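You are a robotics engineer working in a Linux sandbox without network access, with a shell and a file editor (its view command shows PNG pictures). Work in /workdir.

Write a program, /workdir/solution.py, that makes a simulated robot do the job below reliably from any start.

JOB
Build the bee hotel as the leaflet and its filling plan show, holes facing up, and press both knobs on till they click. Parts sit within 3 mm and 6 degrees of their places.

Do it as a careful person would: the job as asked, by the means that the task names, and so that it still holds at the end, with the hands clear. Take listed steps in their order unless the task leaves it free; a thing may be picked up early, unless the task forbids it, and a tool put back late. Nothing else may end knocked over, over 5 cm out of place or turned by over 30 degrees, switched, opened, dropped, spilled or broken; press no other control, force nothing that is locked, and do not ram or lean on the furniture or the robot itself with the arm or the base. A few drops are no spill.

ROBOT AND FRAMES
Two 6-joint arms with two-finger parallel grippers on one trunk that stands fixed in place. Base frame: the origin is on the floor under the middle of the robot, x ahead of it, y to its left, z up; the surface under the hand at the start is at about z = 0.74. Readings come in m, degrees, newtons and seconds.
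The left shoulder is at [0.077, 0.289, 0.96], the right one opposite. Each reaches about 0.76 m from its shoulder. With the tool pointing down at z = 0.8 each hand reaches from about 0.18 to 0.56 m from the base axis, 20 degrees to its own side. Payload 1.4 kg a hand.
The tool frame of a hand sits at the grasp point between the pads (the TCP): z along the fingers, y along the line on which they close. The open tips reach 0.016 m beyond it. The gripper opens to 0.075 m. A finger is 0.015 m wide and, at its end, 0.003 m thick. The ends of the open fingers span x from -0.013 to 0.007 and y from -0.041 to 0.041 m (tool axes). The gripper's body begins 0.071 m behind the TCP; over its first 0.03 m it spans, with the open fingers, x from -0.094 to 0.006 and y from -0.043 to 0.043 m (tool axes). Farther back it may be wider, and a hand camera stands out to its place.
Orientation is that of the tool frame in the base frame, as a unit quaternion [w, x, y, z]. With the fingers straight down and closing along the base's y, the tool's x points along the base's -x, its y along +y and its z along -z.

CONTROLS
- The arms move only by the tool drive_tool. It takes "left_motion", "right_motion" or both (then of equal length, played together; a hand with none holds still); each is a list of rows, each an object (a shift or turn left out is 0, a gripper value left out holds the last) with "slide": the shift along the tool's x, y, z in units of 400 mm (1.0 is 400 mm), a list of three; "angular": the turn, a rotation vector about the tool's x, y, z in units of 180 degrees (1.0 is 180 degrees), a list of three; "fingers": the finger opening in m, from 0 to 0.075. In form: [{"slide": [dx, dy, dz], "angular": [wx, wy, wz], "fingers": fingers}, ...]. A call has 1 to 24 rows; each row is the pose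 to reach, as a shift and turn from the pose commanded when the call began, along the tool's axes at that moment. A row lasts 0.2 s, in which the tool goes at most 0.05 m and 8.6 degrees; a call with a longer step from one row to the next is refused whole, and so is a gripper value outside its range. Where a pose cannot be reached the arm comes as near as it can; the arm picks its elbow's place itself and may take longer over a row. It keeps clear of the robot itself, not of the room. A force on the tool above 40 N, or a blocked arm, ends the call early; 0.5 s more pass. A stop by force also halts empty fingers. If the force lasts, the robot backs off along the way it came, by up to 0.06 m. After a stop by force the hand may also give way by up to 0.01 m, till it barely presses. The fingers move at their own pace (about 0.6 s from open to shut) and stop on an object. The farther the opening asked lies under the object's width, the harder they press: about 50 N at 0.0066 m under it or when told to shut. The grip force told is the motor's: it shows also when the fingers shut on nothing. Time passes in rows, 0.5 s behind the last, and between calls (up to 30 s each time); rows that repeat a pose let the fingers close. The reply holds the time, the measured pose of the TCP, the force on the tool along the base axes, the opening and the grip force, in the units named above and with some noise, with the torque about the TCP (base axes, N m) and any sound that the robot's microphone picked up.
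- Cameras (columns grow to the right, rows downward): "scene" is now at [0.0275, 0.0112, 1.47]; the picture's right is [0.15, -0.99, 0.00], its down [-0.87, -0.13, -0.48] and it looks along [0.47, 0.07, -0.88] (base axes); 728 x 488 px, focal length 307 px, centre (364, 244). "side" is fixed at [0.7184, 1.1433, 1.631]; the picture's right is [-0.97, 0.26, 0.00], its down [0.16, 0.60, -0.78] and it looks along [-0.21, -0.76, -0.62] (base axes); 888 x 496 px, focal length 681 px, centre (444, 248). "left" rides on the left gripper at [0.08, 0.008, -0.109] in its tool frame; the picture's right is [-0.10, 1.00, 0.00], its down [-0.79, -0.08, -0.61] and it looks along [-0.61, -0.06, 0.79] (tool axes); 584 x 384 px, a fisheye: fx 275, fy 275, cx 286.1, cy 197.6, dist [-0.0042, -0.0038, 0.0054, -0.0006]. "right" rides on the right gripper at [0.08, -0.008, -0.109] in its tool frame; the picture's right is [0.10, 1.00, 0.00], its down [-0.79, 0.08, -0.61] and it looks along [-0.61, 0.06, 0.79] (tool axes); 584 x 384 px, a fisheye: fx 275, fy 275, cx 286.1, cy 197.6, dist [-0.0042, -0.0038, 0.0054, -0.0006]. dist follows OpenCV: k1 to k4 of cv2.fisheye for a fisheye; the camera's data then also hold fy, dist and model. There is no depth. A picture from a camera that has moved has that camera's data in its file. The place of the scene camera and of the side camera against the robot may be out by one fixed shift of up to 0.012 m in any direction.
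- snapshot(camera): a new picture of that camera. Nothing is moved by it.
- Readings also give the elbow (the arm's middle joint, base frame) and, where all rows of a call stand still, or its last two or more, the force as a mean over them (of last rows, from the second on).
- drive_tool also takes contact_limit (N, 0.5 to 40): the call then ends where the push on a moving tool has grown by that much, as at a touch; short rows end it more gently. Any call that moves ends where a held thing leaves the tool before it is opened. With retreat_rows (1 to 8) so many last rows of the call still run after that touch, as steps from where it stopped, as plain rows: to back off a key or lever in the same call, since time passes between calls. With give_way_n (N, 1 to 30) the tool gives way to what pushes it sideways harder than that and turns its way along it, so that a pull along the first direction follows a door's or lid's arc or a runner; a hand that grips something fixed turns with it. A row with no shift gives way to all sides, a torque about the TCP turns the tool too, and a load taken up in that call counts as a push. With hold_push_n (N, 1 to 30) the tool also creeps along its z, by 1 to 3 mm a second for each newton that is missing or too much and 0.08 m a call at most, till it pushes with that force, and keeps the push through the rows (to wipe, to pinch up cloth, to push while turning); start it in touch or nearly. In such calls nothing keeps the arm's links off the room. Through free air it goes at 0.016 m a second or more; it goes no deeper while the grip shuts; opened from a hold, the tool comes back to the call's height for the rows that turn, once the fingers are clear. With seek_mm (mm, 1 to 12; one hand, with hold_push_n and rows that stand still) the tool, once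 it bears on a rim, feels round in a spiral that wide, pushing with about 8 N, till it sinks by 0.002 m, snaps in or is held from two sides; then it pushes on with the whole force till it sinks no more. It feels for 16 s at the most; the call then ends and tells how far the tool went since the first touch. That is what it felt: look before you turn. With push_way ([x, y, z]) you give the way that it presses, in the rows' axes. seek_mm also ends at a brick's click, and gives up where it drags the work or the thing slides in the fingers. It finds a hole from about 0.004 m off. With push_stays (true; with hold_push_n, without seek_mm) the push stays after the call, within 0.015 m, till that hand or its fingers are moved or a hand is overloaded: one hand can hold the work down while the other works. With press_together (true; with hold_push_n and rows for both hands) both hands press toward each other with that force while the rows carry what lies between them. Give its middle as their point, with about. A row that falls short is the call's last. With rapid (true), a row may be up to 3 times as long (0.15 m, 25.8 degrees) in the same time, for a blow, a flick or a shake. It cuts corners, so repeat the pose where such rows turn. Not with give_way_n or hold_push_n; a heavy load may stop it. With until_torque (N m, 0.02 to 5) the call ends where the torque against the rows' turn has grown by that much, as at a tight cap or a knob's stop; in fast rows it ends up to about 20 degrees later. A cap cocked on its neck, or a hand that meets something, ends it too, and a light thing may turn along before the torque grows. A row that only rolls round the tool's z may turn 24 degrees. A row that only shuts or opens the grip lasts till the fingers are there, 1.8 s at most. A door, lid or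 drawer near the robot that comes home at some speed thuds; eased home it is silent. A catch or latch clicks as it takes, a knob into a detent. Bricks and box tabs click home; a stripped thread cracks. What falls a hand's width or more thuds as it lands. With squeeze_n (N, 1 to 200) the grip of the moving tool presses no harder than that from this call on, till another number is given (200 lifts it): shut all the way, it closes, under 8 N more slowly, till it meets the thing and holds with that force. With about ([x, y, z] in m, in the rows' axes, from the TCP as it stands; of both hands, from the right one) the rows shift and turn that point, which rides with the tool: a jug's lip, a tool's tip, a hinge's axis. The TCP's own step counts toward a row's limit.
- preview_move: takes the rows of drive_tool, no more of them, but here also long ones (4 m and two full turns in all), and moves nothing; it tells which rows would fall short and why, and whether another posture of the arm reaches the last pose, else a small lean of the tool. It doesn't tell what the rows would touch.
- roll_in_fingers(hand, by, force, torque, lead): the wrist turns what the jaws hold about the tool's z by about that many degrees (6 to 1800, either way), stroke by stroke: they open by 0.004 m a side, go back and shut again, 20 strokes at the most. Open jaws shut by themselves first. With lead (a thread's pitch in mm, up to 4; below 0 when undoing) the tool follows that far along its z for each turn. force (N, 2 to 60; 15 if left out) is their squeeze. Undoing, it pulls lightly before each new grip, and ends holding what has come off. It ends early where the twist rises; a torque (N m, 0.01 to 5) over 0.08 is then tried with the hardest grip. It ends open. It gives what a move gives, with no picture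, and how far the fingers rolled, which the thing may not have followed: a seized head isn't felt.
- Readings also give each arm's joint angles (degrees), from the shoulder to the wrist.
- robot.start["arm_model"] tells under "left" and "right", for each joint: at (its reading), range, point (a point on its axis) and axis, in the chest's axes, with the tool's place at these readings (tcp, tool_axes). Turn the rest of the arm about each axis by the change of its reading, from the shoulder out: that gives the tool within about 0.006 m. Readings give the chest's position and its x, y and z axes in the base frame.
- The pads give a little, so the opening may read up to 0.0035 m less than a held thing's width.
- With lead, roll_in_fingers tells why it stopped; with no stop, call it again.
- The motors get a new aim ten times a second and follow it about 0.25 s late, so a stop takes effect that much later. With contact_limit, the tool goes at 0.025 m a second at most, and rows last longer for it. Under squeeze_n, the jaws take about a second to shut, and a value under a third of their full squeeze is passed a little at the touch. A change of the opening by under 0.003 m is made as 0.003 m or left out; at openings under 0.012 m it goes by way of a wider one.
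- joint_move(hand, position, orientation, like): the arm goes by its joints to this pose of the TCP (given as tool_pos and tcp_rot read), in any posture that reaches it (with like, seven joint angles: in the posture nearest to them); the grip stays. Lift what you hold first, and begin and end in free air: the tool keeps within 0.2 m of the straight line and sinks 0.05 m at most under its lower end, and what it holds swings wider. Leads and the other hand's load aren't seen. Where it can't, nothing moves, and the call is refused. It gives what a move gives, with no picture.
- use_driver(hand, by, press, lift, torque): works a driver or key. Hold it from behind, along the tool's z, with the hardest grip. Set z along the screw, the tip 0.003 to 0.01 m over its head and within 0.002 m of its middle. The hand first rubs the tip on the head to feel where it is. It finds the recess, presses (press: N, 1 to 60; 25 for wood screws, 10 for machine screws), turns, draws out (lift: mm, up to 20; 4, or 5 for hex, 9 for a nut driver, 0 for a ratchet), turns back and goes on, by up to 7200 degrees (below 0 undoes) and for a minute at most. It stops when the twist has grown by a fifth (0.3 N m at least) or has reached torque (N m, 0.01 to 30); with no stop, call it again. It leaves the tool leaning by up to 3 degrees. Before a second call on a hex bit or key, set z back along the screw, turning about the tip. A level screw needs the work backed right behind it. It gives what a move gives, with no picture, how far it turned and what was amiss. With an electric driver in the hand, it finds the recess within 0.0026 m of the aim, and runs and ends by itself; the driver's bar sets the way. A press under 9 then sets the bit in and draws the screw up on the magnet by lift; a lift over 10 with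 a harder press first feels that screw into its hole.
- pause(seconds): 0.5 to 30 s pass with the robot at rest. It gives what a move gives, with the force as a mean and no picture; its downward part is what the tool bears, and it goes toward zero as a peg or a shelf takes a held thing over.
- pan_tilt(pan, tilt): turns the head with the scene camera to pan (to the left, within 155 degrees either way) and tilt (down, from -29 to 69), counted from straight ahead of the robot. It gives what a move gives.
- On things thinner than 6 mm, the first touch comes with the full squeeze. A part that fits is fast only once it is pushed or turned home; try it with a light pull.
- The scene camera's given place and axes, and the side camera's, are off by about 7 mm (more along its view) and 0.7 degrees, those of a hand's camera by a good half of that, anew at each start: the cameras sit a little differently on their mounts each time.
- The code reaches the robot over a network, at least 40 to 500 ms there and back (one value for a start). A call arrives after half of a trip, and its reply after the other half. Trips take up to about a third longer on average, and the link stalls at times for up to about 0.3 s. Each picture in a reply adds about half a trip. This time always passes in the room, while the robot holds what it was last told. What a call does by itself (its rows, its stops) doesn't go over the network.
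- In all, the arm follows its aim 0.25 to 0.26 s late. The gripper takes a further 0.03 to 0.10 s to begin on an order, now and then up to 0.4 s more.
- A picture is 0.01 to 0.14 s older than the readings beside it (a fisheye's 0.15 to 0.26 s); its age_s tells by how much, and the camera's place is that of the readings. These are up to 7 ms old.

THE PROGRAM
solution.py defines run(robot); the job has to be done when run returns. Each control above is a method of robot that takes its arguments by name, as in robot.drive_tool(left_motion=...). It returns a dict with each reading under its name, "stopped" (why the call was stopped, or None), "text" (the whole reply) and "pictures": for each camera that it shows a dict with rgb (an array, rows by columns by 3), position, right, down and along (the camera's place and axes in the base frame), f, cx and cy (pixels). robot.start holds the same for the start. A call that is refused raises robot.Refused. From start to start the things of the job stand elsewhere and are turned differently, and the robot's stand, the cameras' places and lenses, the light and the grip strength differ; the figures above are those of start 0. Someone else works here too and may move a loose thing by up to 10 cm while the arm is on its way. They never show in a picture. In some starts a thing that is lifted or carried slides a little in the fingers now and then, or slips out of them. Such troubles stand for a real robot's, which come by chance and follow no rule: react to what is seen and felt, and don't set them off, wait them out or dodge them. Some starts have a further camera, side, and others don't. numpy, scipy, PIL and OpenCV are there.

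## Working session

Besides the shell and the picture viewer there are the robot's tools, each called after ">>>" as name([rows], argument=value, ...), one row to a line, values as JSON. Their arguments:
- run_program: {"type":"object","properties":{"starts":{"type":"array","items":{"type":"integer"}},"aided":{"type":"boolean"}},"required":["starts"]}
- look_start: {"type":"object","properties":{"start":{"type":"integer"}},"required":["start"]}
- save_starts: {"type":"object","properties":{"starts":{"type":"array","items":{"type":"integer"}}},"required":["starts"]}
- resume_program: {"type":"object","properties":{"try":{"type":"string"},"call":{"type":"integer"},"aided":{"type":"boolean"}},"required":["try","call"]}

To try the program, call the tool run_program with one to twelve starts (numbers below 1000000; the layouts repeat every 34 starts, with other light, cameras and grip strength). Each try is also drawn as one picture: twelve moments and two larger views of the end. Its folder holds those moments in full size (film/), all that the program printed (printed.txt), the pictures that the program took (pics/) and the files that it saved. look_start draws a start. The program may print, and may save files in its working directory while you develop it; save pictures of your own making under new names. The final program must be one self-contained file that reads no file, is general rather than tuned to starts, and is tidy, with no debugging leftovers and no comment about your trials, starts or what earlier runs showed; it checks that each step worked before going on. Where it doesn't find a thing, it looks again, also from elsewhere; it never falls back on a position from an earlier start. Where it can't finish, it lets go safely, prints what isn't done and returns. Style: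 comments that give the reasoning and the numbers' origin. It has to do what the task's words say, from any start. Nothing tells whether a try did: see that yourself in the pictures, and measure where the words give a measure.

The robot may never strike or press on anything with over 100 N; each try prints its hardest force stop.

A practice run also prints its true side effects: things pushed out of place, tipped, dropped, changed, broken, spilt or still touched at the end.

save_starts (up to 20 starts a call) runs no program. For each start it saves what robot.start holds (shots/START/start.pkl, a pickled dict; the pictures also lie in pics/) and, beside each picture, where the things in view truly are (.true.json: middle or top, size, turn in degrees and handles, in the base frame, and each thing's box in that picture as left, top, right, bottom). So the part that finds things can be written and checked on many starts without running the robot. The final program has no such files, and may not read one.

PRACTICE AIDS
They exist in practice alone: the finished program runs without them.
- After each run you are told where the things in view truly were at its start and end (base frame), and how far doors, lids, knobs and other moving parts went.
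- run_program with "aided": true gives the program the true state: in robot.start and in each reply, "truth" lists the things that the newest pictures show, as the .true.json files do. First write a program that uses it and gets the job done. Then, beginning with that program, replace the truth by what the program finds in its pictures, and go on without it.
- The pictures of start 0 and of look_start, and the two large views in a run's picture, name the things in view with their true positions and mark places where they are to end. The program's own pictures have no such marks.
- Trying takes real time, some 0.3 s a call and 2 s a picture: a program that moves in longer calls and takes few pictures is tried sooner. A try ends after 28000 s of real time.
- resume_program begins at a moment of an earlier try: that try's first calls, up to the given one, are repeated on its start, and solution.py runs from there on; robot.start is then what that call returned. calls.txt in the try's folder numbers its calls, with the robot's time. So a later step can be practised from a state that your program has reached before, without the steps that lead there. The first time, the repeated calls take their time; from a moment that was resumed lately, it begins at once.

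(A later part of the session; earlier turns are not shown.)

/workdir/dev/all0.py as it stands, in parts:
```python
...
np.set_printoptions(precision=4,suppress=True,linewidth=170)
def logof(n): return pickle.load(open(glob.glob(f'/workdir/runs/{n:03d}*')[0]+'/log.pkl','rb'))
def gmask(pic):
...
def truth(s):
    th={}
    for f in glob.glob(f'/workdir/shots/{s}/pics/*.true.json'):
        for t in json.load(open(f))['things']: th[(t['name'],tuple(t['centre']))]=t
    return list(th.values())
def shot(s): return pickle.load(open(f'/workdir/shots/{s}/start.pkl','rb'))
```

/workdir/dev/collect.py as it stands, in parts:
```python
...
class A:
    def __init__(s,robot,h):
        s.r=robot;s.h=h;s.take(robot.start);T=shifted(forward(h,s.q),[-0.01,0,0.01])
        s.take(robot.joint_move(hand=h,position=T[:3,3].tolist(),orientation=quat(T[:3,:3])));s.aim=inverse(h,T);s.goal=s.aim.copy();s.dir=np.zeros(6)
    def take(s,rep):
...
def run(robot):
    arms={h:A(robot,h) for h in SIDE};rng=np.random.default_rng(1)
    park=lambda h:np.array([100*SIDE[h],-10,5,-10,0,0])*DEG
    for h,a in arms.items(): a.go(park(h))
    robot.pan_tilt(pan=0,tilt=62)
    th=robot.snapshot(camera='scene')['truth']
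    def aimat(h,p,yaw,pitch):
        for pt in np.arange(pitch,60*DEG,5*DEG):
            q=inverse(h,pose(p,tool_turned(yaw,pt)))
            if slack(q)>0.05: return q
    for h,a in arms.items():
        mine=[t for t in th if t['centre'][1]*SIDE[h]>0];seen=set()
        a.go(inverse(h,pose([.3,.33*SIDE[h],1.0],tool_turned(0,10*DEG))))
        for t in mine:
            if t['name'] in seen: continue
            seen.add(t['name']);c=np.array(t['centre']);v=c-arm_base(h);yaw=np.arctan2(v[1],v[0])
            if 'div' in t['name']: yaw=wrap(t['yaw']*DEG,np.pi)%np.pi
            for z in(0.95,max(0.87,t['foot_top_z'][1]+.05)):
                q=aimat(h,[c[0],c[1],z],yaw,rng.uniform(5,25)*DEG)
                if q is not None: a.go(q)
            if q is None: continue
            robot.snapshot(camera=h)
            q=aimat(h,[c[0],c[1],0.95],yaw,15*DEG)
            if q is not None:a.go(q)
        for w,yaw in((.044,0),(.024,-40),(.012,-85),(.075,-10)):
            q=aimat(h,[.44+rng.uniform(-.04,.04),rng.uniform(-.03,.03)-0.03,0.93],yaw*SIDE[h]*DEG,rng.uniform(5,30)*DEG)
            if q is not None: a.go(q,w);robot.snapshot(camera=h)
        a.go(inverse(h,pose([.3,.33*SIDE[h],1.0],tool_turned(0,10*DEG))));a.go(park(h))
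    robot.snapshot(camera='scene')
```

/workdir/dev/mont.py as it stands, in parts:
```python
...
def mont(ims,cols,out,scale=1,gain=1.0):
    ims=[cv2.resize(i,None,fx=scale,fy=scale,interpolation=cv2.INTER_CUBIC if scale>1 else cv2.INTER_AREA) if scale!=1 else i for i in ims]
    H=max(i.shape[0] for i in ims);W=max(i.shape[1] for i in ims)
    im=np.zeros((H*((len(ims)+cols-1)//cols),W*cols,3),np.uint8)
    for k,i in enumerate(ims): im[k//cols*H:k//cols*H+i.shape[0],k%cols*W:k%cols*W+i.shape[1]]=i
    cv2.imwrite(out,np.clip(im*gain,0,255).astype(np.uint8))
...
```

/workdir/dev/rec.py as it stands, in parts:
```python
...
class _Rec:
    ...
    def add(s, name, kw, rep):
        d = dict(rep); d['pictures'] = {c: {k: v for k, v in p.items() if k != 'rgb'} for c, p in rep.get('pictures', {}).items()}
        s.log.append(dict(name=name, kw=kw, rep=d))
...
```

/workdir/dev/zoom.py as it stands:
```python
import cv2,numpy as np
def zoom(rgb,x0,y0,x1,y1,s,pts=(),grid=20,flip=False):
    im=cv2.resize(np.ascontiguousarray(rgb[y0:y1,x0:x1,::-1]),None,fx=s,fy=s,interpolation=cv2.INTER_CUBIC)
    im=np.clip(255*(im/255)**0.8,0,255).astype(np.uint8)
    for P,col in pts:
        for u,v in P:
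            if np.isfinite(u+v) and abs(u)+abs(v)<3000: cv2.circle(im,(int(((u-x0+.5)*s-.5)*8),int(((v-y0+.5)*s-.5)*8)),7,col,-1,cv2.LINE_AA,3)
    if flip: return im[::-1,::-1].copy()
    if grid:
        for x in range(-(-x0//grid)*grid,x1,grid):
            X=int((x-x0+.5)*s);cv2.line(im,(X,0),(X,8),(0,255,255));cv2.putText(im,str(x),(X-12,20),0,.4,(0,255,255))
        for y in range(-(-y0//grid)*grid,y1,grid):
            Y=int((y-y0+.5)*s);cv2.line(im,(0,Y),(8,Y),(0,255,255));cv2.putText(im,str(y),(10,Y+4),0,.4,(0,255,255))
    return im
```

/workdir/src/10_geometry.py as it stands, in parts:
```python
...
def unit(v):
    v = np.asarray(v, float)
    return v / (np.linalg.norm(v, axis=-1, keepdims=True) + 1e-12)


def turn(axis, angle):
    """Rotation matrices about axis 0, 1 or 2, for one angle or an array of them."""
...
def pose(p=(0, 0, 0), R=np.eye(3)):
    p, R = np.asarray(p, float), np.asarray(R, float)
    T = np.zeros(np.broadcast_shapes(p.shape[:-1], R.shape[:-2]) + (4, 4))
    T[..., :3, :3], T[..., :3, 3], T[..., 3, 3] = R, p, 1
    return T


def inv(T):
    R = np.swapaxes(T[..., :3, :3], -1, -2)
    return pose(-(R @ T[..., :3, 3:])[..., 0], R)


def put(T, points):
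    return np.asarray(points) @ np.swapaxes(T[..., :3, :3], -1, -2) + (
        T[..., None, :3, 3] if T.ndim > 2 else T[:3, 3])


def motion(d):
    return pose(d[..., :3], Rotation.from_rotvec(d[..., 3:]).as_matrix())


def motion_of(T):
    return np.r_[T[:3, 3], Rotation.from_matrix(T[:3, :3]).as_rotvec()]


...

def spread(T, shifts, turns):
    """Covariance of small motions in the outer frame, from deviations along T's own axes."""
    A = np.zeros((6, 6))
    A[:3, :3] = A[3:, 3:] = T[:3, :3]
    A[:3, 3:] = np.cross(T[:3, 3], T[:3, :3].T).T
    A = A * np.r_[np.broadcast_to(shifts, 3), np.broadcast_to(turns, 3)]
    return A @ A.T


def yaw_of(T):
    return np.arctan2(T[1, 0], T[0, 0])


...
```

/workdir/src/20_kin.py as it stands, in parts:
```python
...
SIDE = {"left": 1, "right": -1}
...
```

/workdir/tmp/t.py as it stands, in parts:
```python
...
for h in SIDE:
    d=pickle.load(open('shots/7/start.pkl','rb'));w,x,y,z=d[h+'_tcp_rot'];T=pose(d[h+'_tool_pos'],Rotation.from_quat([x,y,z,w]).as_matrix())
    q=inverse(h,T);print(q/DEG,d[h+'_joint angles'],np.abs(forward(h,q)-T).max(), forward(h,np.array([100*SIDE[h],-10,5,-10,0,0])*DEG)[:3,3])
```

View /workdir/tmp/a.png

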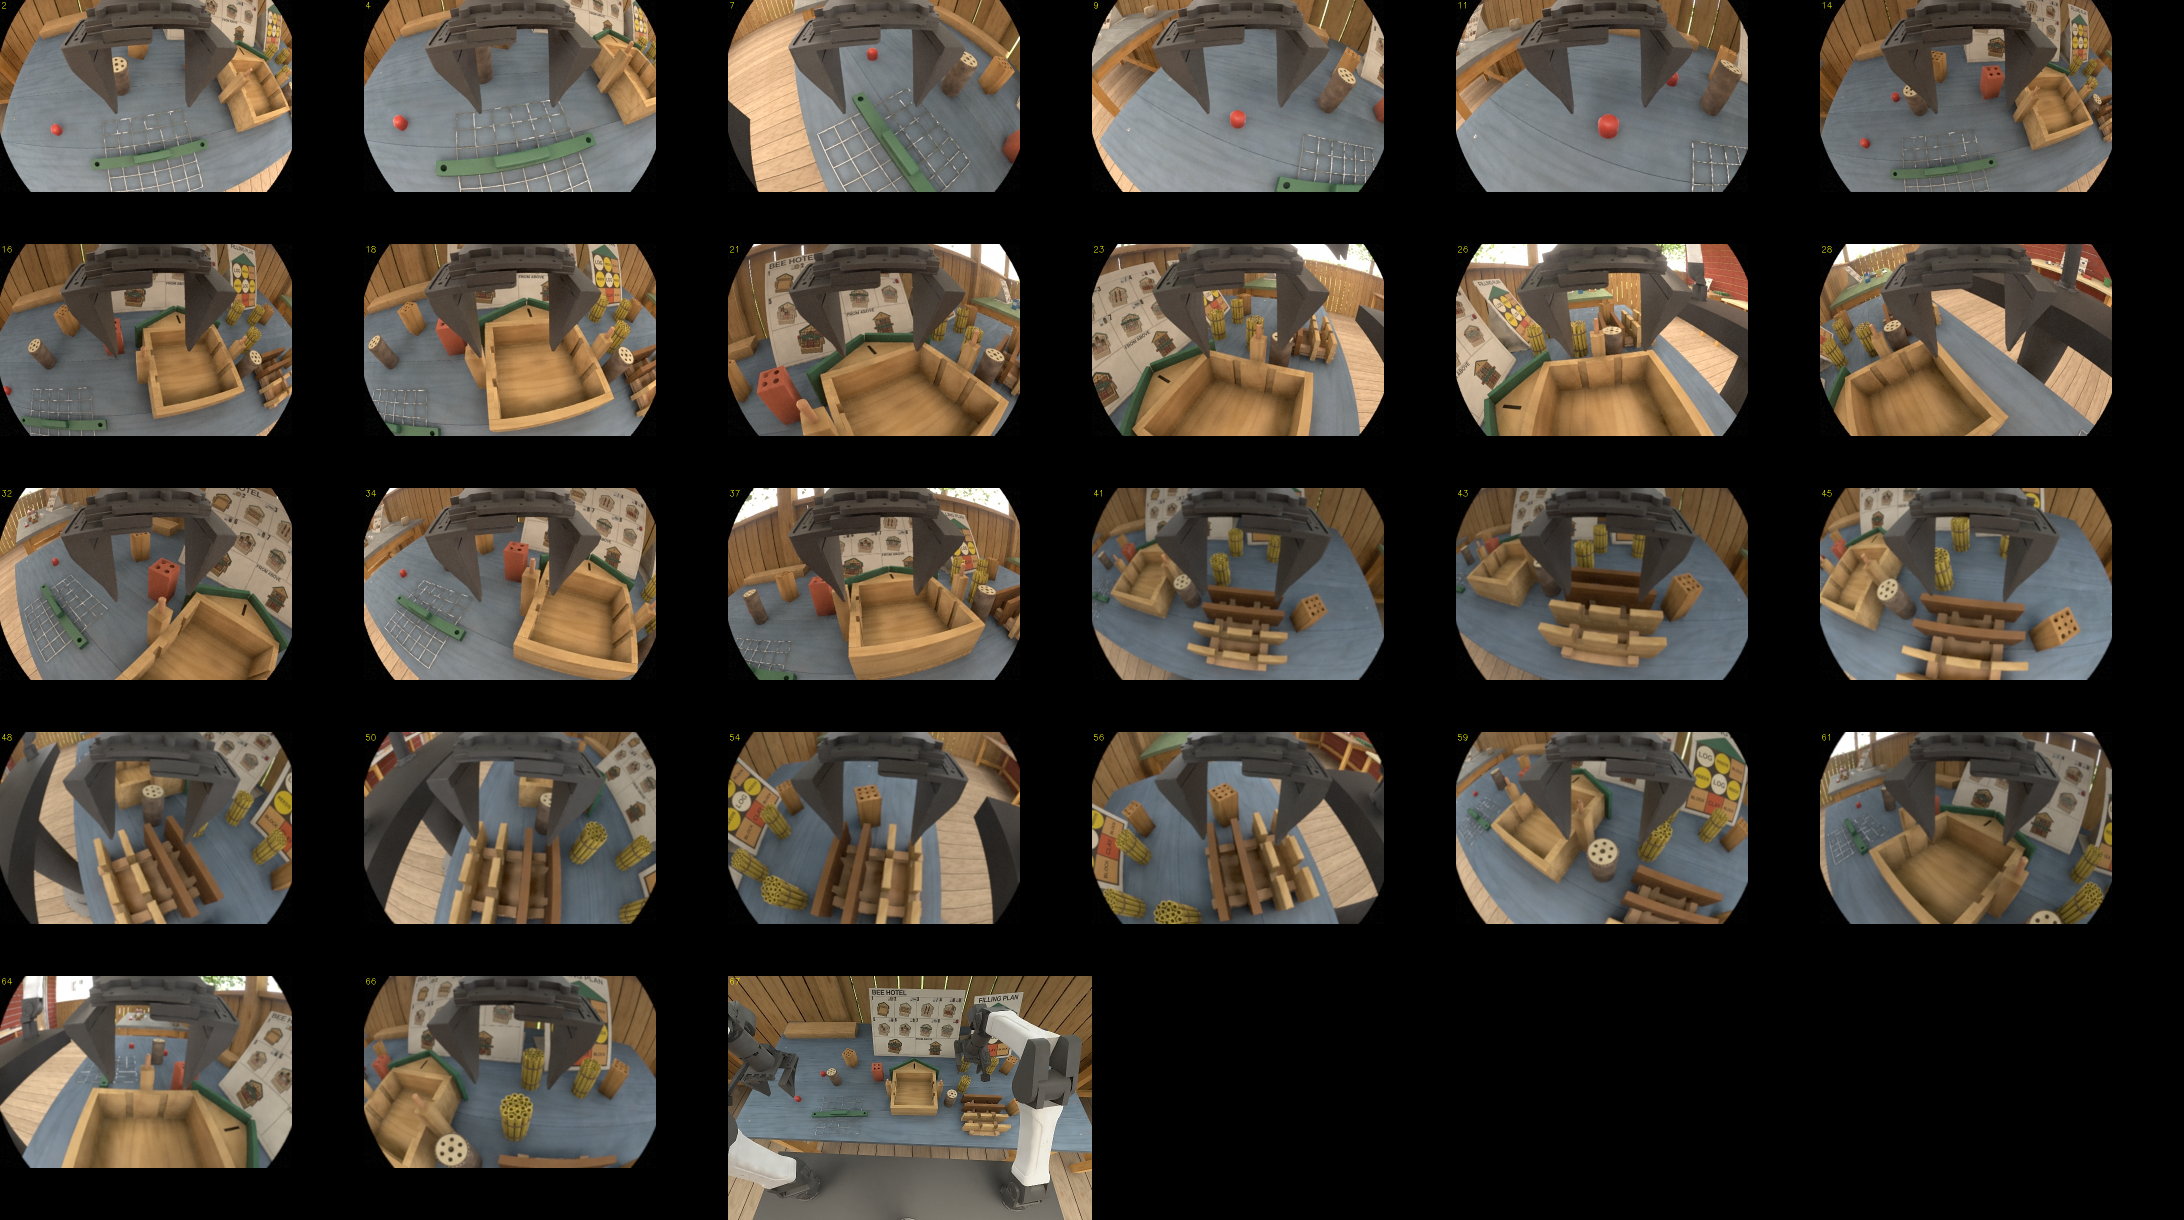

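```bash
cd /workdir; python3 - <<'E'
import cv2,numpy as np,sys
sys.path.insert(0,'dev');from mont import mont
def g(n,x0,y0,x1,y1,s):
    import glob
    i=cv2.imread(glob.glob(f'runs/006_start16/pics/{n:03d}_*.png')[0])[::-1,::-1][y0:y1,x0:x1]
    i=np.clip(255*(i/255)**0.75,0,255).astype(np.uint8);return cv2.resize(i,None,fx=s,fy=s,interpolation=cv2.INTER_CUBIC)
mont([g(4,130,184,480,384,2.4),g(7,150,164,500,384,2.3),g(43,130,150,480,384,2.3),g(56,130,150,480,384,2.3)],2,'tmp/a.png')
E
python3 - <<'E'
exec(open('/workdir/dev/all0.py').read())
for s in (0,1,2,3,4,5,6,7,16):
    D=[t for t in truth(s) if 'div' in t['name']]
    if len(D)<4: continue
    a=D[0]['yaw']*np.pi/180;R=np.array([[np.cos(a),np.sin(a)],[-np.sin(a),np.cos(a)]]);c=np.mean([d['centre'][:2] for d in D],0)
    print(s,sorted([(round(float((R@(d['centre'][:2]-c))[1]*1000),1),round(float((R@(d['centre'][:2]-c))[0]*1000),1),d['yaw'],d['name'][:5]) for d in D]))
print([t for t in truth(16) if t['name'][:4] in('bird','knob')])
E
```

```text
0 [(-64.3, -0.7, -97.0, 'long '), (-21.9, 0.2, -97.0, 'long '), (21.4, -0.1, -97.0, 'short'), (64.8, 0.6, -97.0, 'short')]
1 [(-64.5, 0.1, -91.0, 'long '), (-21.5, 0.4, -91.0, 'long '), (21.5, -0.4, -91.0, 'short'), (64.5, -0.1, -91.0, 'short')]
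2 [(-64.5, -0.0, -90.0, 'long '), (-21.5, -0.0, -90.0, 'long '), (21.5, 0.0, -90.0, 'short'), (64.5, 0.0, -90.0, 'short')]
3 [(-64.3, -0.5, -63.0, 'long '), (-21.8, -0.2, -63.0, 'long '), (21.6, 0.6, -63.0, 'short'), (64.5, 0.0, -63.0, 'short')]
4 [(-64.2, 0.0, -104.0, 'long '), (-21.9, -0.2, -104.0, 'long '), (21.5, 0.3, -104.0, 'short'), (64.6, -0.1, -104.0, 'short')]
5 [(-64.6, -0.0, -84.0, 'long '), (-21.3, -0.5, -84.0, 'long '), (21.9, 0.0, -84.0, 'short'), (64.1, 0.4, -84.0, 'short')]
6 [(-64.7, 0.1, -128.0, 'long '), (-21.2, 0.4, -128.0, 'long '), (21.6, -0.0, -128.0, 'short'), (64.4, -0.5, -128.0, 'short')]
7 [(-64.5, 0.3, -80.0, 'long '), (-21.8, -0.3, -80.0, 'long '), (21.8, 0.3, -80.0, 'short'), (64.5, -0.3, -80.0, 'short')]
16 [(-64.5, -0.0, -90.0, 'long '), (-21.5, -0.0, -90.0, 'long '), (21.5, 0.0, -90.0, 'short'), (64.5, 0.0, -90.0, 'short')]
[{'name': 'bird guard', 'centre': [0.353, 0.31, 0.754], 'size': [0.236, 0.178, 0.028], 'yaw': -86.0, 'tilt': 0, 'foot_top_z': [0.74, 0.768], 'box': [125, 59, 287, 192]}]
```

View /workdir/tmp/a.png

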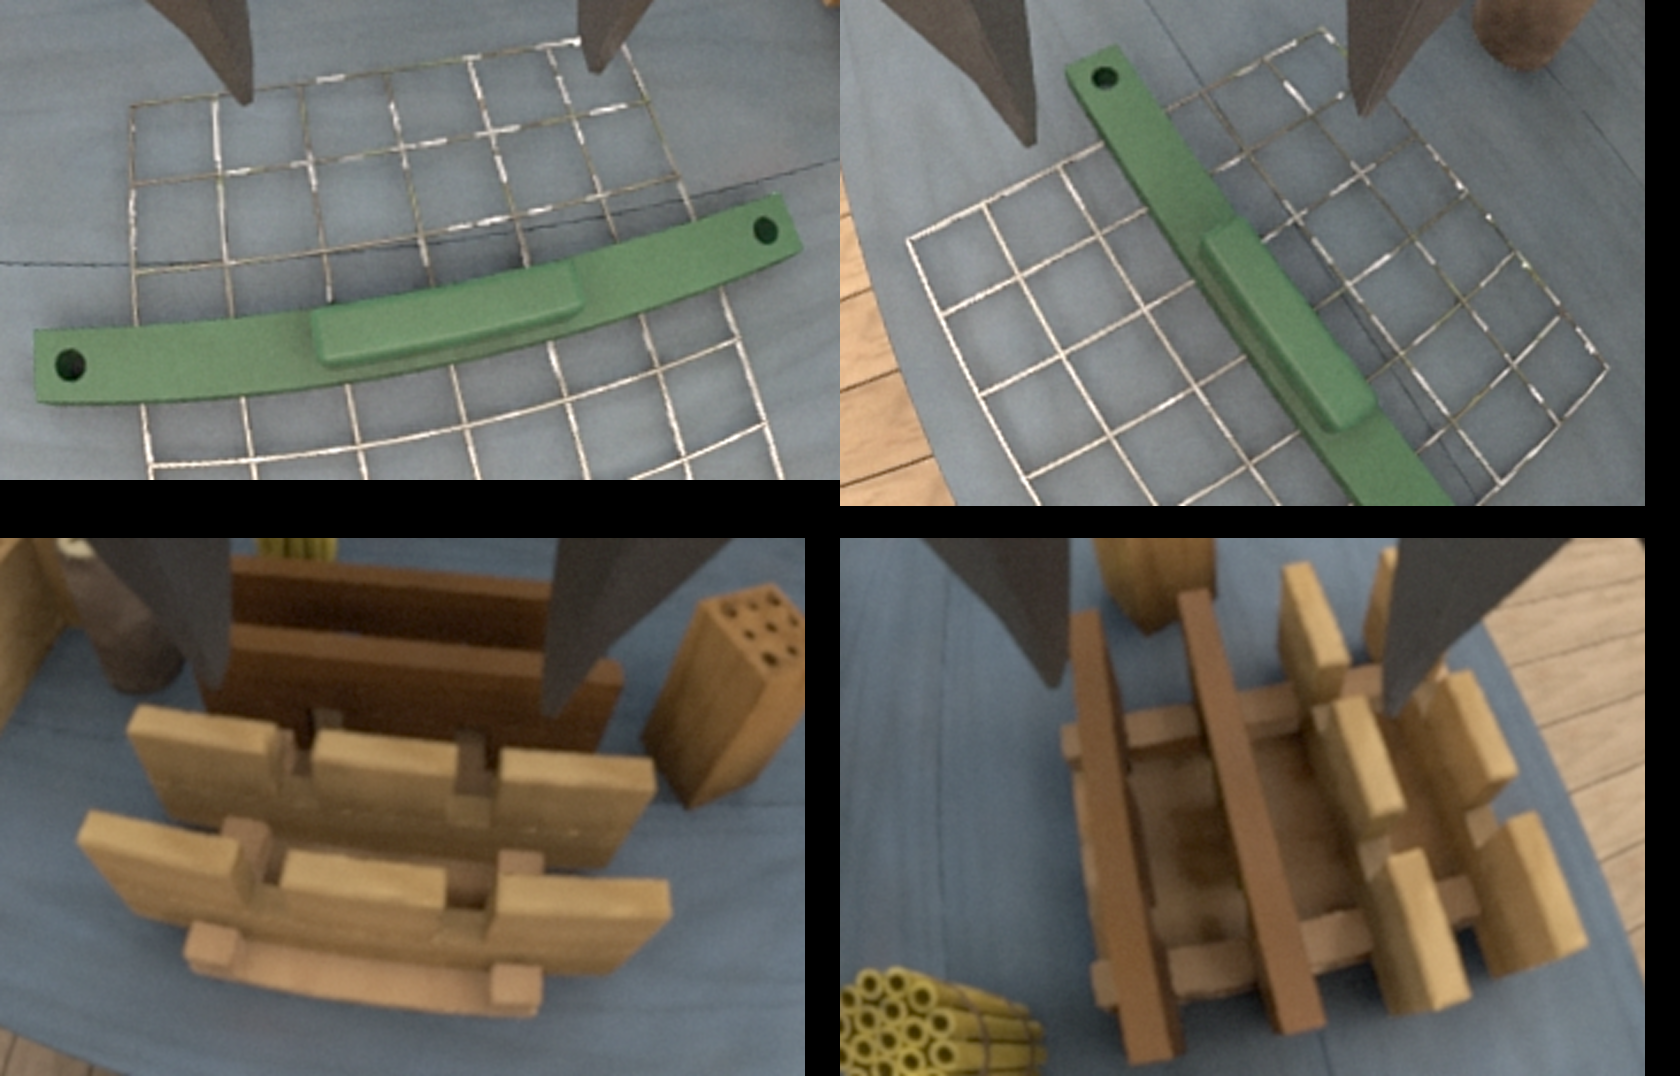

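```bash
cd /workdir; python3 - <<'E'
exec(open('/workdir/dev/all0.py').read())
def g(f,x0,y0,x1,y1,s,grid=20): return zoom(cv2.imread(f)[...,::-1],x0,y0,x1,y1,s,grid=grid)
R='runs/009_start2/pics/'
a=g(R+'024_left.png',100,140,500,384,2.6)
a=np.clip(255*(a/255)**0.7,0,255).astype(np.uint8)
b=g(R+'018_left.png',210,20,340,180,4);c=g(R+'024_left.png',230,20,360,180,4);d=g(R+'030_left.png',220,30,400,190,4);e=g(R+'072_right.png',230,10,360,170,4)
k=g('runs/006_start16/pics/011_left.png',250,100,310,160,10)
im=np.zeros((1280,1760,3),np.uint8);im[:a.shape[0],:a.shape[1]]=a;im[:600,1100:1700]=k
x=0
for i in (b,c,d): im[640:,x:x+i.shape[1]]=i[:640];x+=i.shape[1]
cv2.imwrite('tmp/a.png',im)
E
```

```text
(no output)
```

View /workdir/tmp/a.png

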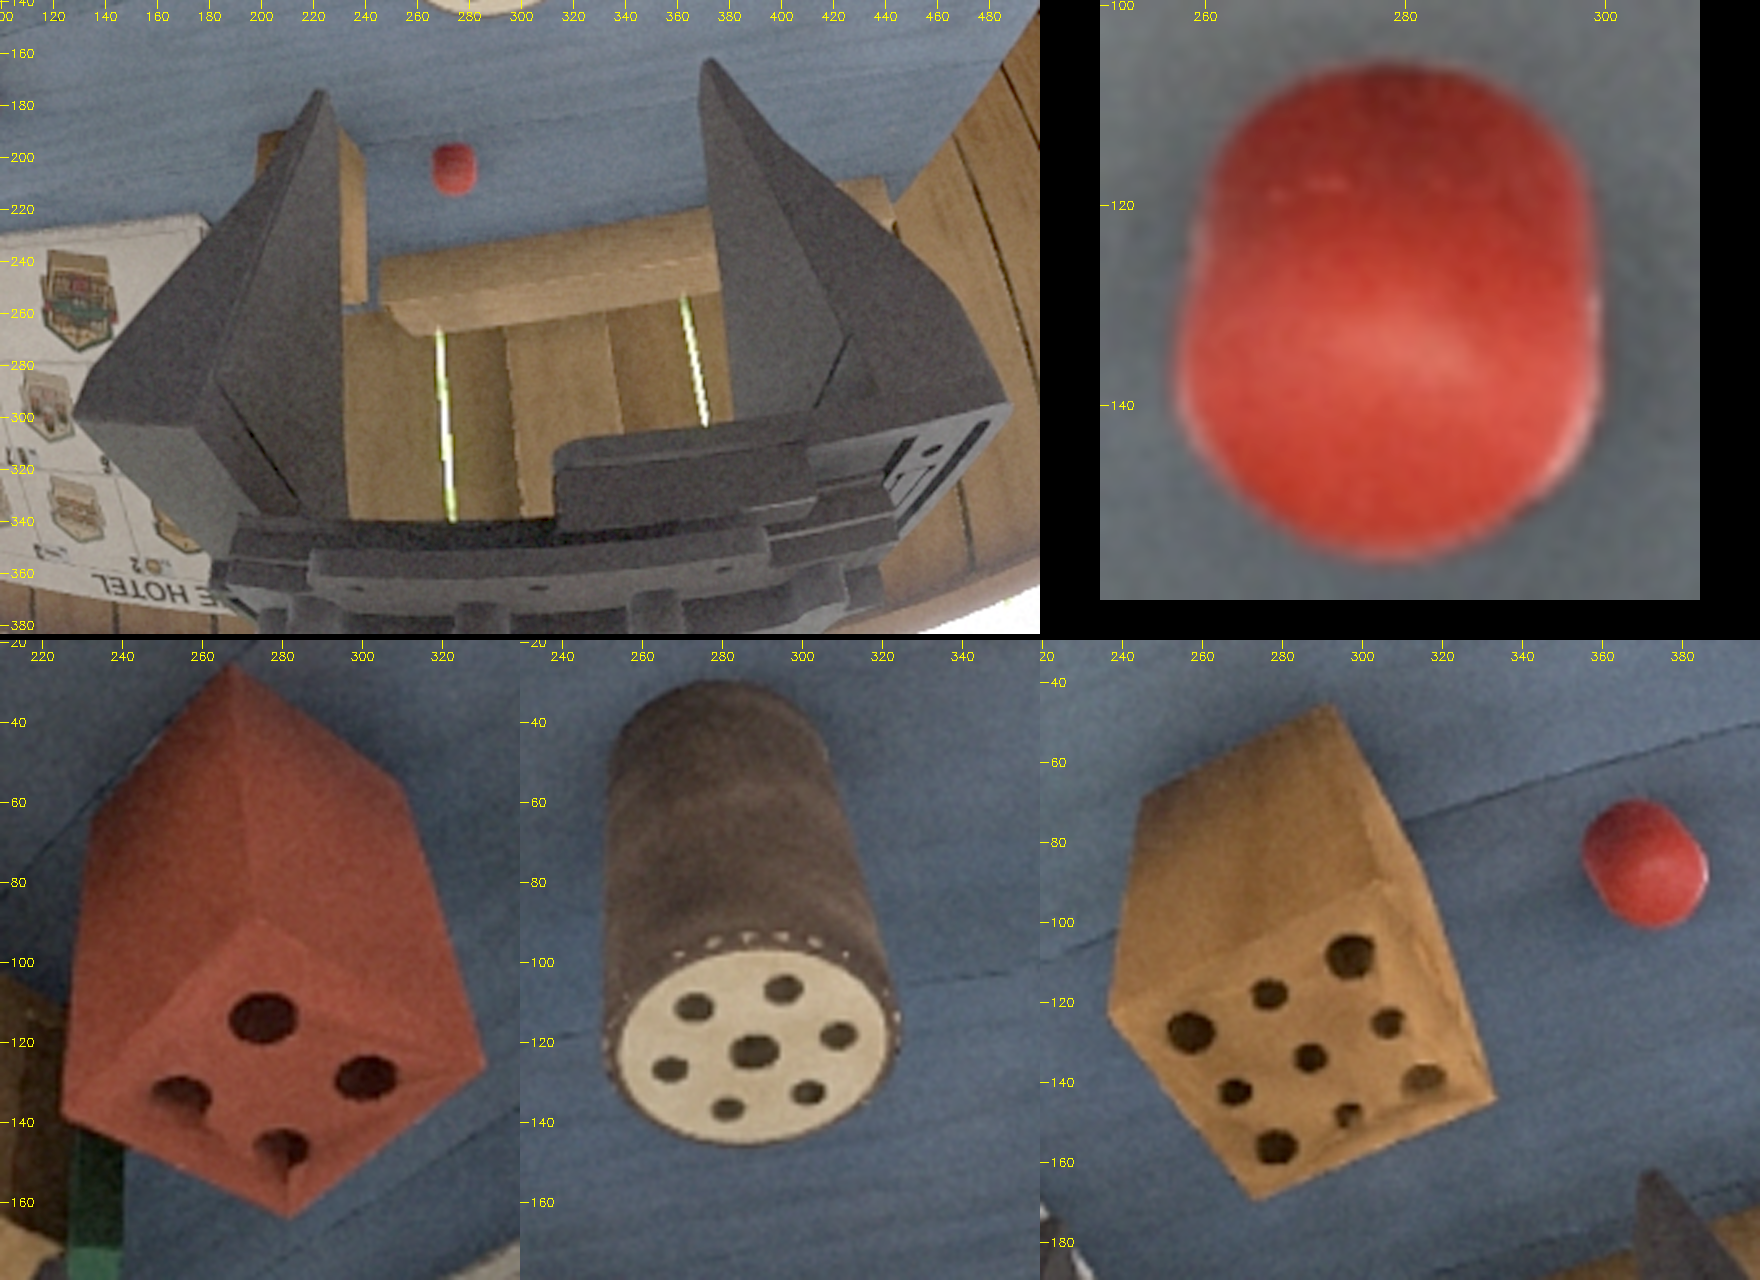

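```bash
cd /workdir; cat > src/00_head.py <<'E'
"""Builds the bee hotel."""

import cv2
import numpy as np
from scipy.spatial import ConvexHull
from scipy.spatial.transform import Rotation

DEG = np.pi / 180
MM = 0.001


E
python3 - <<'E'
s=open('/workdir/src/10_geometry.py').read()
a=s.index('def spread');b=s.index('def yaw_of')
s=s[:a]+'''def adjoint(T):
    """Carries a small motion along T's own axes over into the outer frame."""
    A = np.zeros((6, 6))
    A[:3, :3] = A[3:, 3:] = T[:3, :3]
    A[:3, 3:] = np.cross(T[:3, 3], T[:3, :3].T).T
    return A


def spread(shifts, turns):
    """The covariance for these deviations, in millimetres and degrees."""
    return np.diag(np.r_[np.broadcast_to(shifts, 3) * MM, np.broadcast_to(turns, 3) * DEG] ** 2)


'''+s[b:]
open('/workdir/src/10_geometry.py','w').write(s)
E
cat > src/30_shape.py <<'E'
# ---------------------------------------------------------------------------------------------
# Shapes.  One description serves to find a thing by its edges, to tell what it hides, and to
# keep the hands off it.  Shapes are written in millimetres and kept in metres.
# ---------------------------------------------------------------------------------------------

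UP = np.array([0.0, 0.0, 1.0])
EDGE_STEP = 4 * MM                              # five to eight pixels in a hand's picture


class Solid:
    """A convex body.  Where two solids of the same stuff meet flush, no edge shows."""

    def __init__(self, corners, stuff, sharp=True):
        self.corners, self.stuff = np.asarray(corners, float) * MM, stuff
        hull = ConvexHull(self.corners)
        self.planes = np.unique(hull.equations.round(7), axis=0)
        self.edges = []
        for i in range(len(hull.simplices) if sharp else 0):
            for k, j in enumerate(hull.neighbors[i]):
                normals = hull.equations[[i, j], :3]
                if i < j and normals[0] @ normals[1] < 0.99:
                    self.edges.append(line(*self.corners[np.delete(hull.simplices[i], k)] / MM, *normals))


def prism(outline, z0, z1, stuff, sharp=True):
    return Solid([(x, y, z) for x, y in outline for z in (z0, z1)], stuff, sharp)


def box(x0, x1, y0, y1, z0, z1, stuff, sharp=True):
    return prism([(x0, y0), (x1, y0), (x1, y1), (x0, y1)], z0, z1, stuff, sharp)


def around(count):
    angle = np.arange(count) * 2 * np.pi / count
    return np.c_[np.cos(angle), np.sin(angle), 0 * angle]


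def cylinder(radius, z0, z1, stuff, at=(0, 0)):
    return prism(around(12)[:, :2] * radius + at, z0, z1, stuff, sharp=False)


def line(a, b, normal=UP, other=None):
    """Samples of an edge: (point, direction, the normals of the two faces that meet there)."""
    a, b = np.asarray(a, float) * MM, np.asarray(b, float) * MM
    count = max(1, round(np.linalg.norm(b - a) / EDGE_STEP + 0.01))
    points = a + (b - a) * ((np.arange(count) + 0.5) / count)[:, None]
    return np.stack(np.broadcast_arrays(points, unit(b - a), normal, normal if other is None else other), 1)


def ring(radius, z, at=(0, 0), face=1, rim=False):
    """Samples of a level circle on a top (face 1), a side (0) or a bottom (-1), or on its rim."""
    out = around(max(8, 4 * round(radius / 2.3)))
    normal = UP * face if face else out
    return np.stack(np.broadcast_arrays((out * radius + [*at, z]) * MM, np.cross(UP, out),
                                        normal, out if rim else normal), 1)


def stack_planes(groups):
    most = max(len(planes) for planes in groups)
    return np.array([np.pad(planes, ((0, most - len(planes)), (0, 0)), "edge") for planes in groups])


def distances(planes, points):
    """How far each point lies outside each solid, by its farthest plane; below 0 is inside."""
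    flat = points @ planes[..., :3].reshape(-1, 3).T + planes[..., 3].ravel()
    return flat.reshape(points.shape[:-1] + planes.shape[:2]).max(-1)


def hidden(planes, eye, points, margin):
    """Which points are hidden from the eye by the solids, grown by the margin."""
    start = planes[..., :3] @ eye + planes[..., 3] - margin
    rate = ((points - eye) @ planes[..., :3].reshape(-1, 3).T).reshape((len(points),) + start.shape)
    crossing = -start / np.where(rate == 0, 1e-12, rate)
    enter, leave = np.where(rate < 0, crossing, 0).max(2), np.where(rate < 0, 1, crossing).min(2)
    return (np.maximum(enter, 0) < np.minimum(leave, 1)).any(1)


class Shape:
    """Solids, marks drawn on them, and turned parts given as (centre, profile of radius and z)."""

    def __init__(self, solids, marks=(), turned=()):
        self.solids, self.turned = solids, turned
        self.planes = stack_planes([solid.planes for solid in solids])
        self.corners = np.vstack([solid.corners for solid in solids])
        stuffs = np.array([solid.stuff for solid in solids] + [""])
        edges = list(marks)
        for solid in solids:
            for samples in solid.edges:
                # What fills the three other quarters round an edge tells whether it shows.
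                point, _, a, b = np.swapaxes(samples, 0, 1)
                inside = distances(self.planes, point + 0.4 * MM * np.array([a - b, b - a, a + b])) < 0
                one, two, across = stuffs[np.where(inside.any(2), inside.argmax(2), -1)]
                free = (across == "") & (one != solid.stuff) & (two != solid.stuff)
                joint = (across != "") & (across != solid.stuff) & ((one == "") | (two == ""))
                edges.append(samples[free | joint])
        self.edges = np.concatenate(edges) if edges else np.zeros((0, 4, 3))

    def outline(self, eye):
        """Points and directions of the edges and contours that show from the eye."""
        point, along, a, b = np.swapaxes(self.edges, 0, 1)
        faces = ((a * (eye - point)).sum(1) > 0) | ((b * (eye - point)).sum(1) > 0)
        points, directions = [point[faces]], [along[faces]]
        for at, profile in self.turned:
            at, profile = np.asarray(at) * MM, np.asarray(profile) * MM
            radius, z = ((profile[1:] + profile[:-1]) / 2).T
            narrowing = -np.divide(*np.diff(profile, axis=0).T)
            dx, dy = eye[:2] - at
            graze = (radius + narrowing * (z - eye[2])) / np.hypot(dx, dy)
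            for side in (1, -1):
                angle = np.arctan2(dy, dx) + side * np.arccos(np.clip(graze, -1, 1))
                out = np.c_[np.cos(angle), np.sin(angle)]
                contour = np.c_[at + out * radius[:, None], z]
                points.append(contour[abs(graze) < 1])
                directions.append(unit(np.cross(np.c_[out, narrowing], contour - eye))[abs(graze) < 1])
        points, directions = np.vstack(points), np.vstack(directions)
        shows = np.linalg.norm(np.cross(directions, unit(points - eye)), axis=1) > 0.2
        shows &= ~hidden(self.planes, eye, points, -0.3 * MM)
        return points[shows], directions[shows]


E
cat > src/40_view.py <<'E'
# ---------------------------------------------------------------------------------------------
# Pictures, and the fitting of a shape's edges to them.  Points are in the camera's frame here:
# x to the picture's right, y down it, z ahead.
# ---------------------------------------------------------------------------------------------

def camera_pose(picture):
    u, _, v = np.linalg.svd(np.array([picture["right"], picture["down"], picture["along"]], float).T)
    return pose(picture["position"], u @ v)


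class View:
    def __init__(self, picture):
        self.focal = np.array([picture["f"], picture.get("fy", picture["f"])])
        self.centre = np.array([picture["cx"], picture["cy"]])
        self.fisheye = np.r_[1, picture["dist"]][::-1] if picture.get("model") == "fisheye" else None
        self.image = cv2.GaussianBlur(np.asarray(picture["rgb"], np.float32), (0, 0), 0.7)
        self.usable = np.zeros(self.image.shape[:2], bool)
        self.usable[4:-4, 4:-4] = True
        if self.fisheye is not None:            # its picture ends in black 290 pixels from the centre
            rows, columns = np.indices(self.usable.shape)
            self.usable &= np.hypot(columns - self.centre[0], rows - self.centre[1]) < 280
        self.fields = {}

    def project(self, points):
        if self.fisheye is None:
            return points[..., :2] / np.maximum(points[..., 2:], 1e-6) * self.focal + self.centre
        off = np.hypot(points[..., 0], points[..., 1]) + 1e-12
        angle = np.arctan2(off, points[..., 2])
        angle = angle * np.polyval(self.fisheye, np.minimum(angle * angle, 2))
        return points[..., :2] * (angle / off)[..., None] * self.focal + self.centre

    def index(self, pixels):
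        rows, columns = self.usable.shape
        return (np.clip(pixels[..., 1] + 0.5, 0, rows - 1).astype(int),
                np.clip(pixels[..., 0] + 0.5, 0, columns - 1).astype(int))

    def linearised(self, points, directions):
        """Pixels of edge points, the edges' normals, and how the pixels follow a small motion."""
        pixels = self.project(points)
        rate = np.stack([(self.project(points + step) - pixels) / 1e-5 for step in 1e-5 * np.eye(3)], -1)
        along = unit((rate @ directions[..., None])[..., 0])
        return pixels, along @ [[0, 1], [-1, 0]], np.concatenate([rate, np.cross(points[:, None], rate)], 2)

    def nearest_edges(self, pixels, normals, scatter):
        """Across each sample: how far off the likeliest edge lies, and its contrast."""
        across = np.arange(-2 * scatter - 3, 2 * scatter + 3.1, 0.5)
        along = normals @ [[0, 1], [-1, 0]]
        strip = (pixels[:, None, None] + normals[:, None, None] * across[:, None]
                 + along[:, None, None] * np.arange(-2, 3)[:, None, None]).astype(np.float32)
        colours = cv2.remap(self.image, strip.reshape(len(pixels), -1, 2), None, cv2.INTER_LINEAR)
        colours = colours.reshape(strip.shape[:3] + (3,)).mean(1)
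        contrast = np.linalg.norm(colours[:, 2:] - colours[:, :-2], axis=2)
        before, here, after, across = contrast[:, :-2], contrast[:, 1:-1], contrast[:, 2:], across[2:-2]
        appeal = ((here > before) & (here >= after)) * here / (here + 12) * np.exp(-(across / scatter) ** 2 / 4.5)
        best = np.arange(len(pixels)), appeal.argmax(1)
        bend = np.minimum(before - 2 * here + after, -1e-6)[best]
        offset = across[best[1]] + np.clip(0.25 * (before - after)[best] / bend, -0.25, 0.25)
        return offset, here[best] * (appeal[best] > 0)

    def edge_field(self, blur):
        """For eight directions, how much more edge there is near each pixel than around it."""
        if not self.fields:
            image = cv2.GaussianBlur(self.image, (0, 0), 0.8)
            gx, gy = cv2.Sobel(image, cv2.CV_32F, 1, 0) / 8, cv2.Sobel(image, cv2.CV_32F, 0, 1) / 8
            xx, xy, yy = (gx * gx).sum(2), (gx * gy).sum(2), (gy * gy).sum(2)
            strength, angle = np.sqrt(xx + yy), np.arctan2(2 * xy, xx - yy) / 2
            self.fields[0] = [strength / (strength + 5) * np.cos(angle - np.float32(k * np.pi / 8)) ** 8
                              for k in range(8)]
        if blur not in self.fields:
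            self.fields[blur] = self.usable * np.array([
                cv2.GaussianBlur(field, (0, 0), blur) - cv2.blur(field, (6 * blur + 13,) * 2)
                for field in self.fields[0]])
        return self.fields[blur]

    def showing(self, shape, T, screens):
        """The outline of a shape at T that lies in the picture and behind none of the screens."""
        points, directions = shape.outline(inv(T)[:3, 3])
        shows = self.usable[self.index(self.project(put(T, points)))]
        for screen, place, margin in screens:
            back = inv(place)
            shows[shows] = ~hidden(screen.planes, back[:3, 3], put(back @ T, points[shows]), margin)
        return put(T, points[shows]), directions[shows] @ T[:3, :3].T


FEWEST_SAMPLES = 12


def search(view, shape, T, doubt, screens):
    """The pose near T (doubt is its covariance) at which the outline lies best on edges."""
    points, directions = view.showing(shape, T, screens)
    if len(points) < FEWEST_SAMPLES:
        return T
    every = 1 + len(points) // 250
    points = points[::every]
    _, normals, rate = view.linearised(points, directions[::every])
    way = np.round(np.arctan2(normals[:, 1], normals[:, 0]) / (np.pi / 8)).astype(int) % 8
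    root = np.linalg.cholesky(doubt)
    sway = (rate @ root).reshape(-1, 6)
    size, axes = np.linalg.eigh(sway.T @ sway / len(points))
    size, root = np.sqrt(np.maximum(size, 1e-9)), root @ axes      # pixels for each deviation
    if size.max() < 1.5:
        return T
    random = np.random.default_rng(0)
    tries = random.normal(size=(3000, 6)) * np.where(size > 3, 1.2, 0.3)
    for blur in (5, 3, 2, 1)[0 if size.max() > 8 else 1:]:
        rows, columns = view.index(view.project(put(motion(tries @ root.T), points)))
        score = view.edge_field(blur)[way, rows, columns].mean(1) * (1 - 0.01 * (tries ** 2).sum(1))
        best = tries[np.argsort(-score)[:25]]
        steps = random.normal(size=(1000, 6)) * np.minimum(0.6, 0.45 * blur / size)
        tries = np.vstack([best, np.repeat(best, 40, 0) + steps])
    return motion(root @ best[0]) @ T


class Fit:
    """A shape's pose in a picture, by robust least squares on its edges and on what was expected.

    weight and pull are the normal equations of the edges alone, about the pose found; match is
    the share of the outline that lies on an edge.
    """

    def __init__(self, view, shape, expected, doubt, screens=()):
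        self.pose = search(view, shape, expected, doubt, screens)
        self.weight, self.pull, self.match, self.samples = np.zeros((6, 6)), np.zeros(6), 0.0, 0
        trust = np.linalg.inv(doubt)
        for scatter in (3, 2, 1.5, 1, 1):
            points, directions = view.showing(shape, self.pose, screens)
            self.samples = len(points)
            if self.samples < FEWEST_SAMPLES:
                self.match = 0.0
                return
            self.pixels, normals, rate = view.linearised(points, directions)
            rate = (normals[:, None] @ rate)[:, 0]
            offset, contrast = view.nearest_edges(self.pixels, normals, scatter)
            back, step = motion_of(expected @ inv(self.pose)), np.zeros(6)
            for _ in range(4):
                # Faint edges (the grain is worth about 3 levels) and far ones count for little.
                share = contrast ** 2 / (contrast ** 2 + 36) / (1 + (2 * (offset - rate @ step) / scatter) ** 2) ** 2
                self.weight = rate.T @ (rate * share[:, None])
                step = np.linalg.solve(self.weight + trust, rate.T @ (share * offset) + trust @ back)
            self.pose, offset = motion(step) @ self.pose, offset - rate @ step
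            self.pull = rate.T @ (share * offset)
            self.on_edge = (abs(offset) < 1) & (contrast > 4)
            self.match = self.on_edge.mean()


E
cat > dev/lib.py <<'E'
# dev helpers on top of the src modules
import glob,pickle,json,time,sys,os
for _f in sorted(glob.glob('/workdir/src/*.py')): exec(compile(open(_f).read(),_f,'exec'))
exec(open('/workdir/dev/zoom.py').read())
sys.path.insert(0,'/workdir/dev'); from mont import mont
from scipy.spatial import cKDTree
np.set_printoptions(precision=4,suppress=True,linewidth=170)
def rundir(n,s=None): return glob.glob(f'/workdir/runs/{n:03d}_start{"*" if s is None else s}')[0]
def logof(n,s=None): return pickle.load(open(rundir(n,s)+'/log.pkl','rb'))
def truth(s):
    th={}
    for f in glob.glob(f'/workdir/shots/{s}/pics/*.true.json'):
        for t in json.load(open(f))['things']: th[(t['name'],tuple(t['centre']))]=t
    return list(th.values())
def shot(s): return pickle.load(open(f'/workdir/shots/{s}/start.pkl','rb'))
def snaps(n,s=None):
    """(call, camera, picture, last readings, truth) for each snapshot of a run"""
    L=logof(n,s);d=rundir(n,s);out=[]
    if 'tag' in L[0]:
        for i,e in enumerate(L):
            if 'left_width' in e: rd=e
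            if e['tag']=='snap':
                for c,p in e['pics'].items(): out.append((i,c,p,rd,e.get('truth')))
        return out
    for i,e in enumerate(L):
        if 'rep' not in e: continue
        if 'left_width' in e['rep']: rd=e['rep']
        if e['name']=='snapshot':
            for c,p in e['rep']['pictures'].items():
                f=f'{d}/pics/{i:03d}_{c}.png'
                if os.path.exists(f): out.append((i,c,dict(p,rgb=cv2.imread(f)[...,::-1].copy()),rd,e['rep'].get('truth')))
    return out
def toolof(rd,h):
    w,x,y,z=rd[h+'_tcp_rot'];return pose(rd[h+'_tool_pos'],Rotation.from_quat([x,y,z,w]).as_matrix())
def tpose(t): return pose([t['centre'][0],t['centre'][1],t['foot_top_z'][0]],turn(2,t.get('yaw',0)*DEG))
def over(view,fits,s=1.5,crop=None,flip=True):
    P=[(f.pixels[f.on_edge],(0,255,0)) for f in fits if hasattr(f,'pixels')]+[(f.pixels[~f.on_edge],(0,0,255)) for f in fits if hasattr(f,'pixels')]
    H,W=view.usable.shape;b=(0,0,W,H)
    if crop:
        px=np.vstack([p for p,_ in P]);c=(px.min(0)+px.max(0))/2;r=np.ptp(px,axis=0).max()/2+8;s=crop/2/r
        b=(max(0,int(c[0]-r)),max(0,int(c[1]-r)),min(W,int(c[0]+r)),min(H,int(c[1]+r)))
    return zoom(np.clip(view.image,0,255).astype(np.uint8),*b,s,P,0,flip and view.fisheye is not None)
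def bundle(build,P,views,free,plan=(3,3,2,2,1.5,1,1,1),prior=2.):
    """views: [view,T,T0,C,screens,arg]; build(P,arg)->Shape; parameters in mm"""
    P=dict(P);P0=dict(P);n=len(free)
    for sig in plan:
        H=np.eye(n)/prior**2;b=np.array([P0[k]-P[k] for k in free])/prior**2;st=[];qs=[];cache={}
        for v in views:
            view,T,T0,C,scr,arg=v
            if arg not in cache: cache[arg]=[build(P,arg)]+[build({**P,k:P[k]+0.01},arg) for k in free]
            M=cache[arg];X,D=view.showing(M[0],T,scr)
            if len(X)<8: st.append(None);continue
            uv,nn,J=view.linearised(X,D);J=(nn[:,None]@J)[:,0];r,g=view.nearest_edges(uv,nn,sig);w=g**2/(g**2+36)/(1+(r/(0.8*sig))**2)**2
            qs.append(np.mean((abs(r)<1)&(g>4)));K=[]
            for m in M[1:]:
                Y=put(T,m.outline(inv(T)[:3,3])[0]);d,i=cKDTree(Y).query(X);K.append(((Y[i]-X)*J[:,:3]).sum(1)/0.01*(d<1e-4))
            K=np.array(K).T;W0=np.linalg.inv(C)
            Ai=np.linalg.inv(J.T@(J*w[:,None])+W0);B=J.T@(K*w[:,None]);a=J.T@(w*r)+W0@motion_of(T0@inv(T))
            H+=K.T@(K*w[:,None])-B.T@Ai@B;b+=K.T@(w*r)-B.T@Ai@a;st.append((Ai,a,B))
        d=np.linalg.solve(H,b)
        for k,x in zip(free,d):P[k]+=x
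        for v,s in zip(views,st):
            if s: v[1]=motion(s[0]@(s[1]-s[2]@d))@v[1]
    sd=np.sqrt(np.diag(np.linalg.inv(H)))
    print('q %.3f'%np.mean(qs),' '.join(f'{k}={P[k]:.2f}({s:.2f})' for k,s in zip(free,sd)))
    return P
E
python3 - <<'E'
exec(open('/workdir/dev/lib.py').read())
print(pickle.load(open('tmp/HP.pkl','rb')))
for i,c,p,rd,t in snaps(9,2)[:3]: print(i,c,p['rgb'].shape,t and t[0])
for s in (0,1,2,3):
  st=shot(s)
  for h in SIDE:
    M=inv(toolof(st,h))@camera_pose(st['pictures'][h]);print(s,h,M[:3,3]*1000,M[:3,2],st['pictures'][h]['f'],st['pictures'][h]['cx'],st['pictures'][h]['cy'])
print([(i,c,rd[c+'_width']) for i,c,p,rd,t in snaps(7)])
E
```

```text
{'ix': 0.081, 'iy': np.float64(0.08105019724134217), 'ox': np.float64(0.0946669748181296), 'oy': np.float64(0.09504464696160692), 'top': np.float64(0.06758573100776286), 'fl': 0.008, 'gx': np.float64(0.02894270569308477), 'gw': np.float64(0.006683101934282784), 'gy': np.float64(0.08642500347173157), 'px': np.float64(0.01081082090583547), 'py0': np.float64(0.09525120313738376), 'py1': np.float64(0.11699853264700573), 'pz': np.float64(0.10445412594231987), 'pegy': np.float64(0.1060875573557868), 'pegr': np.float64(0.004056349913166612), 'pegz': np.float64(0.12870986509637874), 'apex': np.float64(0.15012269482492646), 'gz': np.float64(0.06419348213277626), 'rt': 0.008, 'rz': np.float64(0.07539078985973927), 'rl': np.float64(0.1276016917768661), 'r0': np.float64(-0.0012892141678789576), 'rb': np.float64(0.09260734656075167), 'sx0': np.float64(0.10664093531539645), 'sx1': np.float64(0.13633331879248983), 'sw': np.float64(0.002853248269298463)}
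18 left (384, 584, 3) {'name': 'long divider', 'centre': [0.204, -0.471, 0.776], 'size': [0.172, 0.012, 0.06], 'yaw': -90.0, 'tilt': 0, 'foot_top_z': [0.746, 0.806]}
36 left (384, 584, 3) {'name': 'long divider', 'centre': [0.204, -0.471, 0.776], 'size': [0.172, 0.012, 0.06], 'yaw': -90.0, 'tilt': 0, 'foot_top_z': [0.746, 0.806]}
67 right (384, 584, 3) {'name': 'long divider', 'centre': [0.204, -0.471, 0.776], 'size': [0.172, 0.012, 0.06], 'yaw': -90.0, 'tilt': 0, 'foot_top_z': [0.746, 0.806]}
0 left [  79.347     8.5233 -109.1703] [-0.6089 -0.0602  0.791 ] 275.0 286.1 197.6
0 right [  79.2174   -8.1967 -111.2611] [-0.6085  0.0584  0.7914] 275.0 286.1 197.6
1 left [  79.9039    7.1182 -109.486 ] [-0.6089 -0.0594  0.791 ] 275.0 286.1 197.6
1 right [  80.9785   -7.9496 -110.8843] [-0.6093  0.0589  0.7907] 275.0 286.1 197.6
2 left [  79.8068    7.0572 -109.1707] [-0.6104 -0.0594  0.7898] 275.0 286.1 197.6
2 right [  80.2673   -8.5072 -110.9875] [-0.6083  0.0606  0.7914] 275.0 286.1 197.6
3 left [  80.8804    7.6049 -109.2387] [-0.6076 -0.0585  0.7921] 275.0 286.1 197.6
3 right [  79.8306   -6.8127 -110.9328] [-0.6094  0.0588  0.7907] 275.0 286.1 197.6
[(40, 'left', 0.075), (45, 'left', 0.075), (52, 'left', 0.075), (57, 'left', 0.075), (62, 'left', 0.075), (69, 'left', 0.075), (74, 'left', 0.075), (79, 'left', 0.075), (86, 'left', 0.075), (91, 'left', 0.075), (96, 'left', 0.075), (103, 'left', 0.075)]
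```

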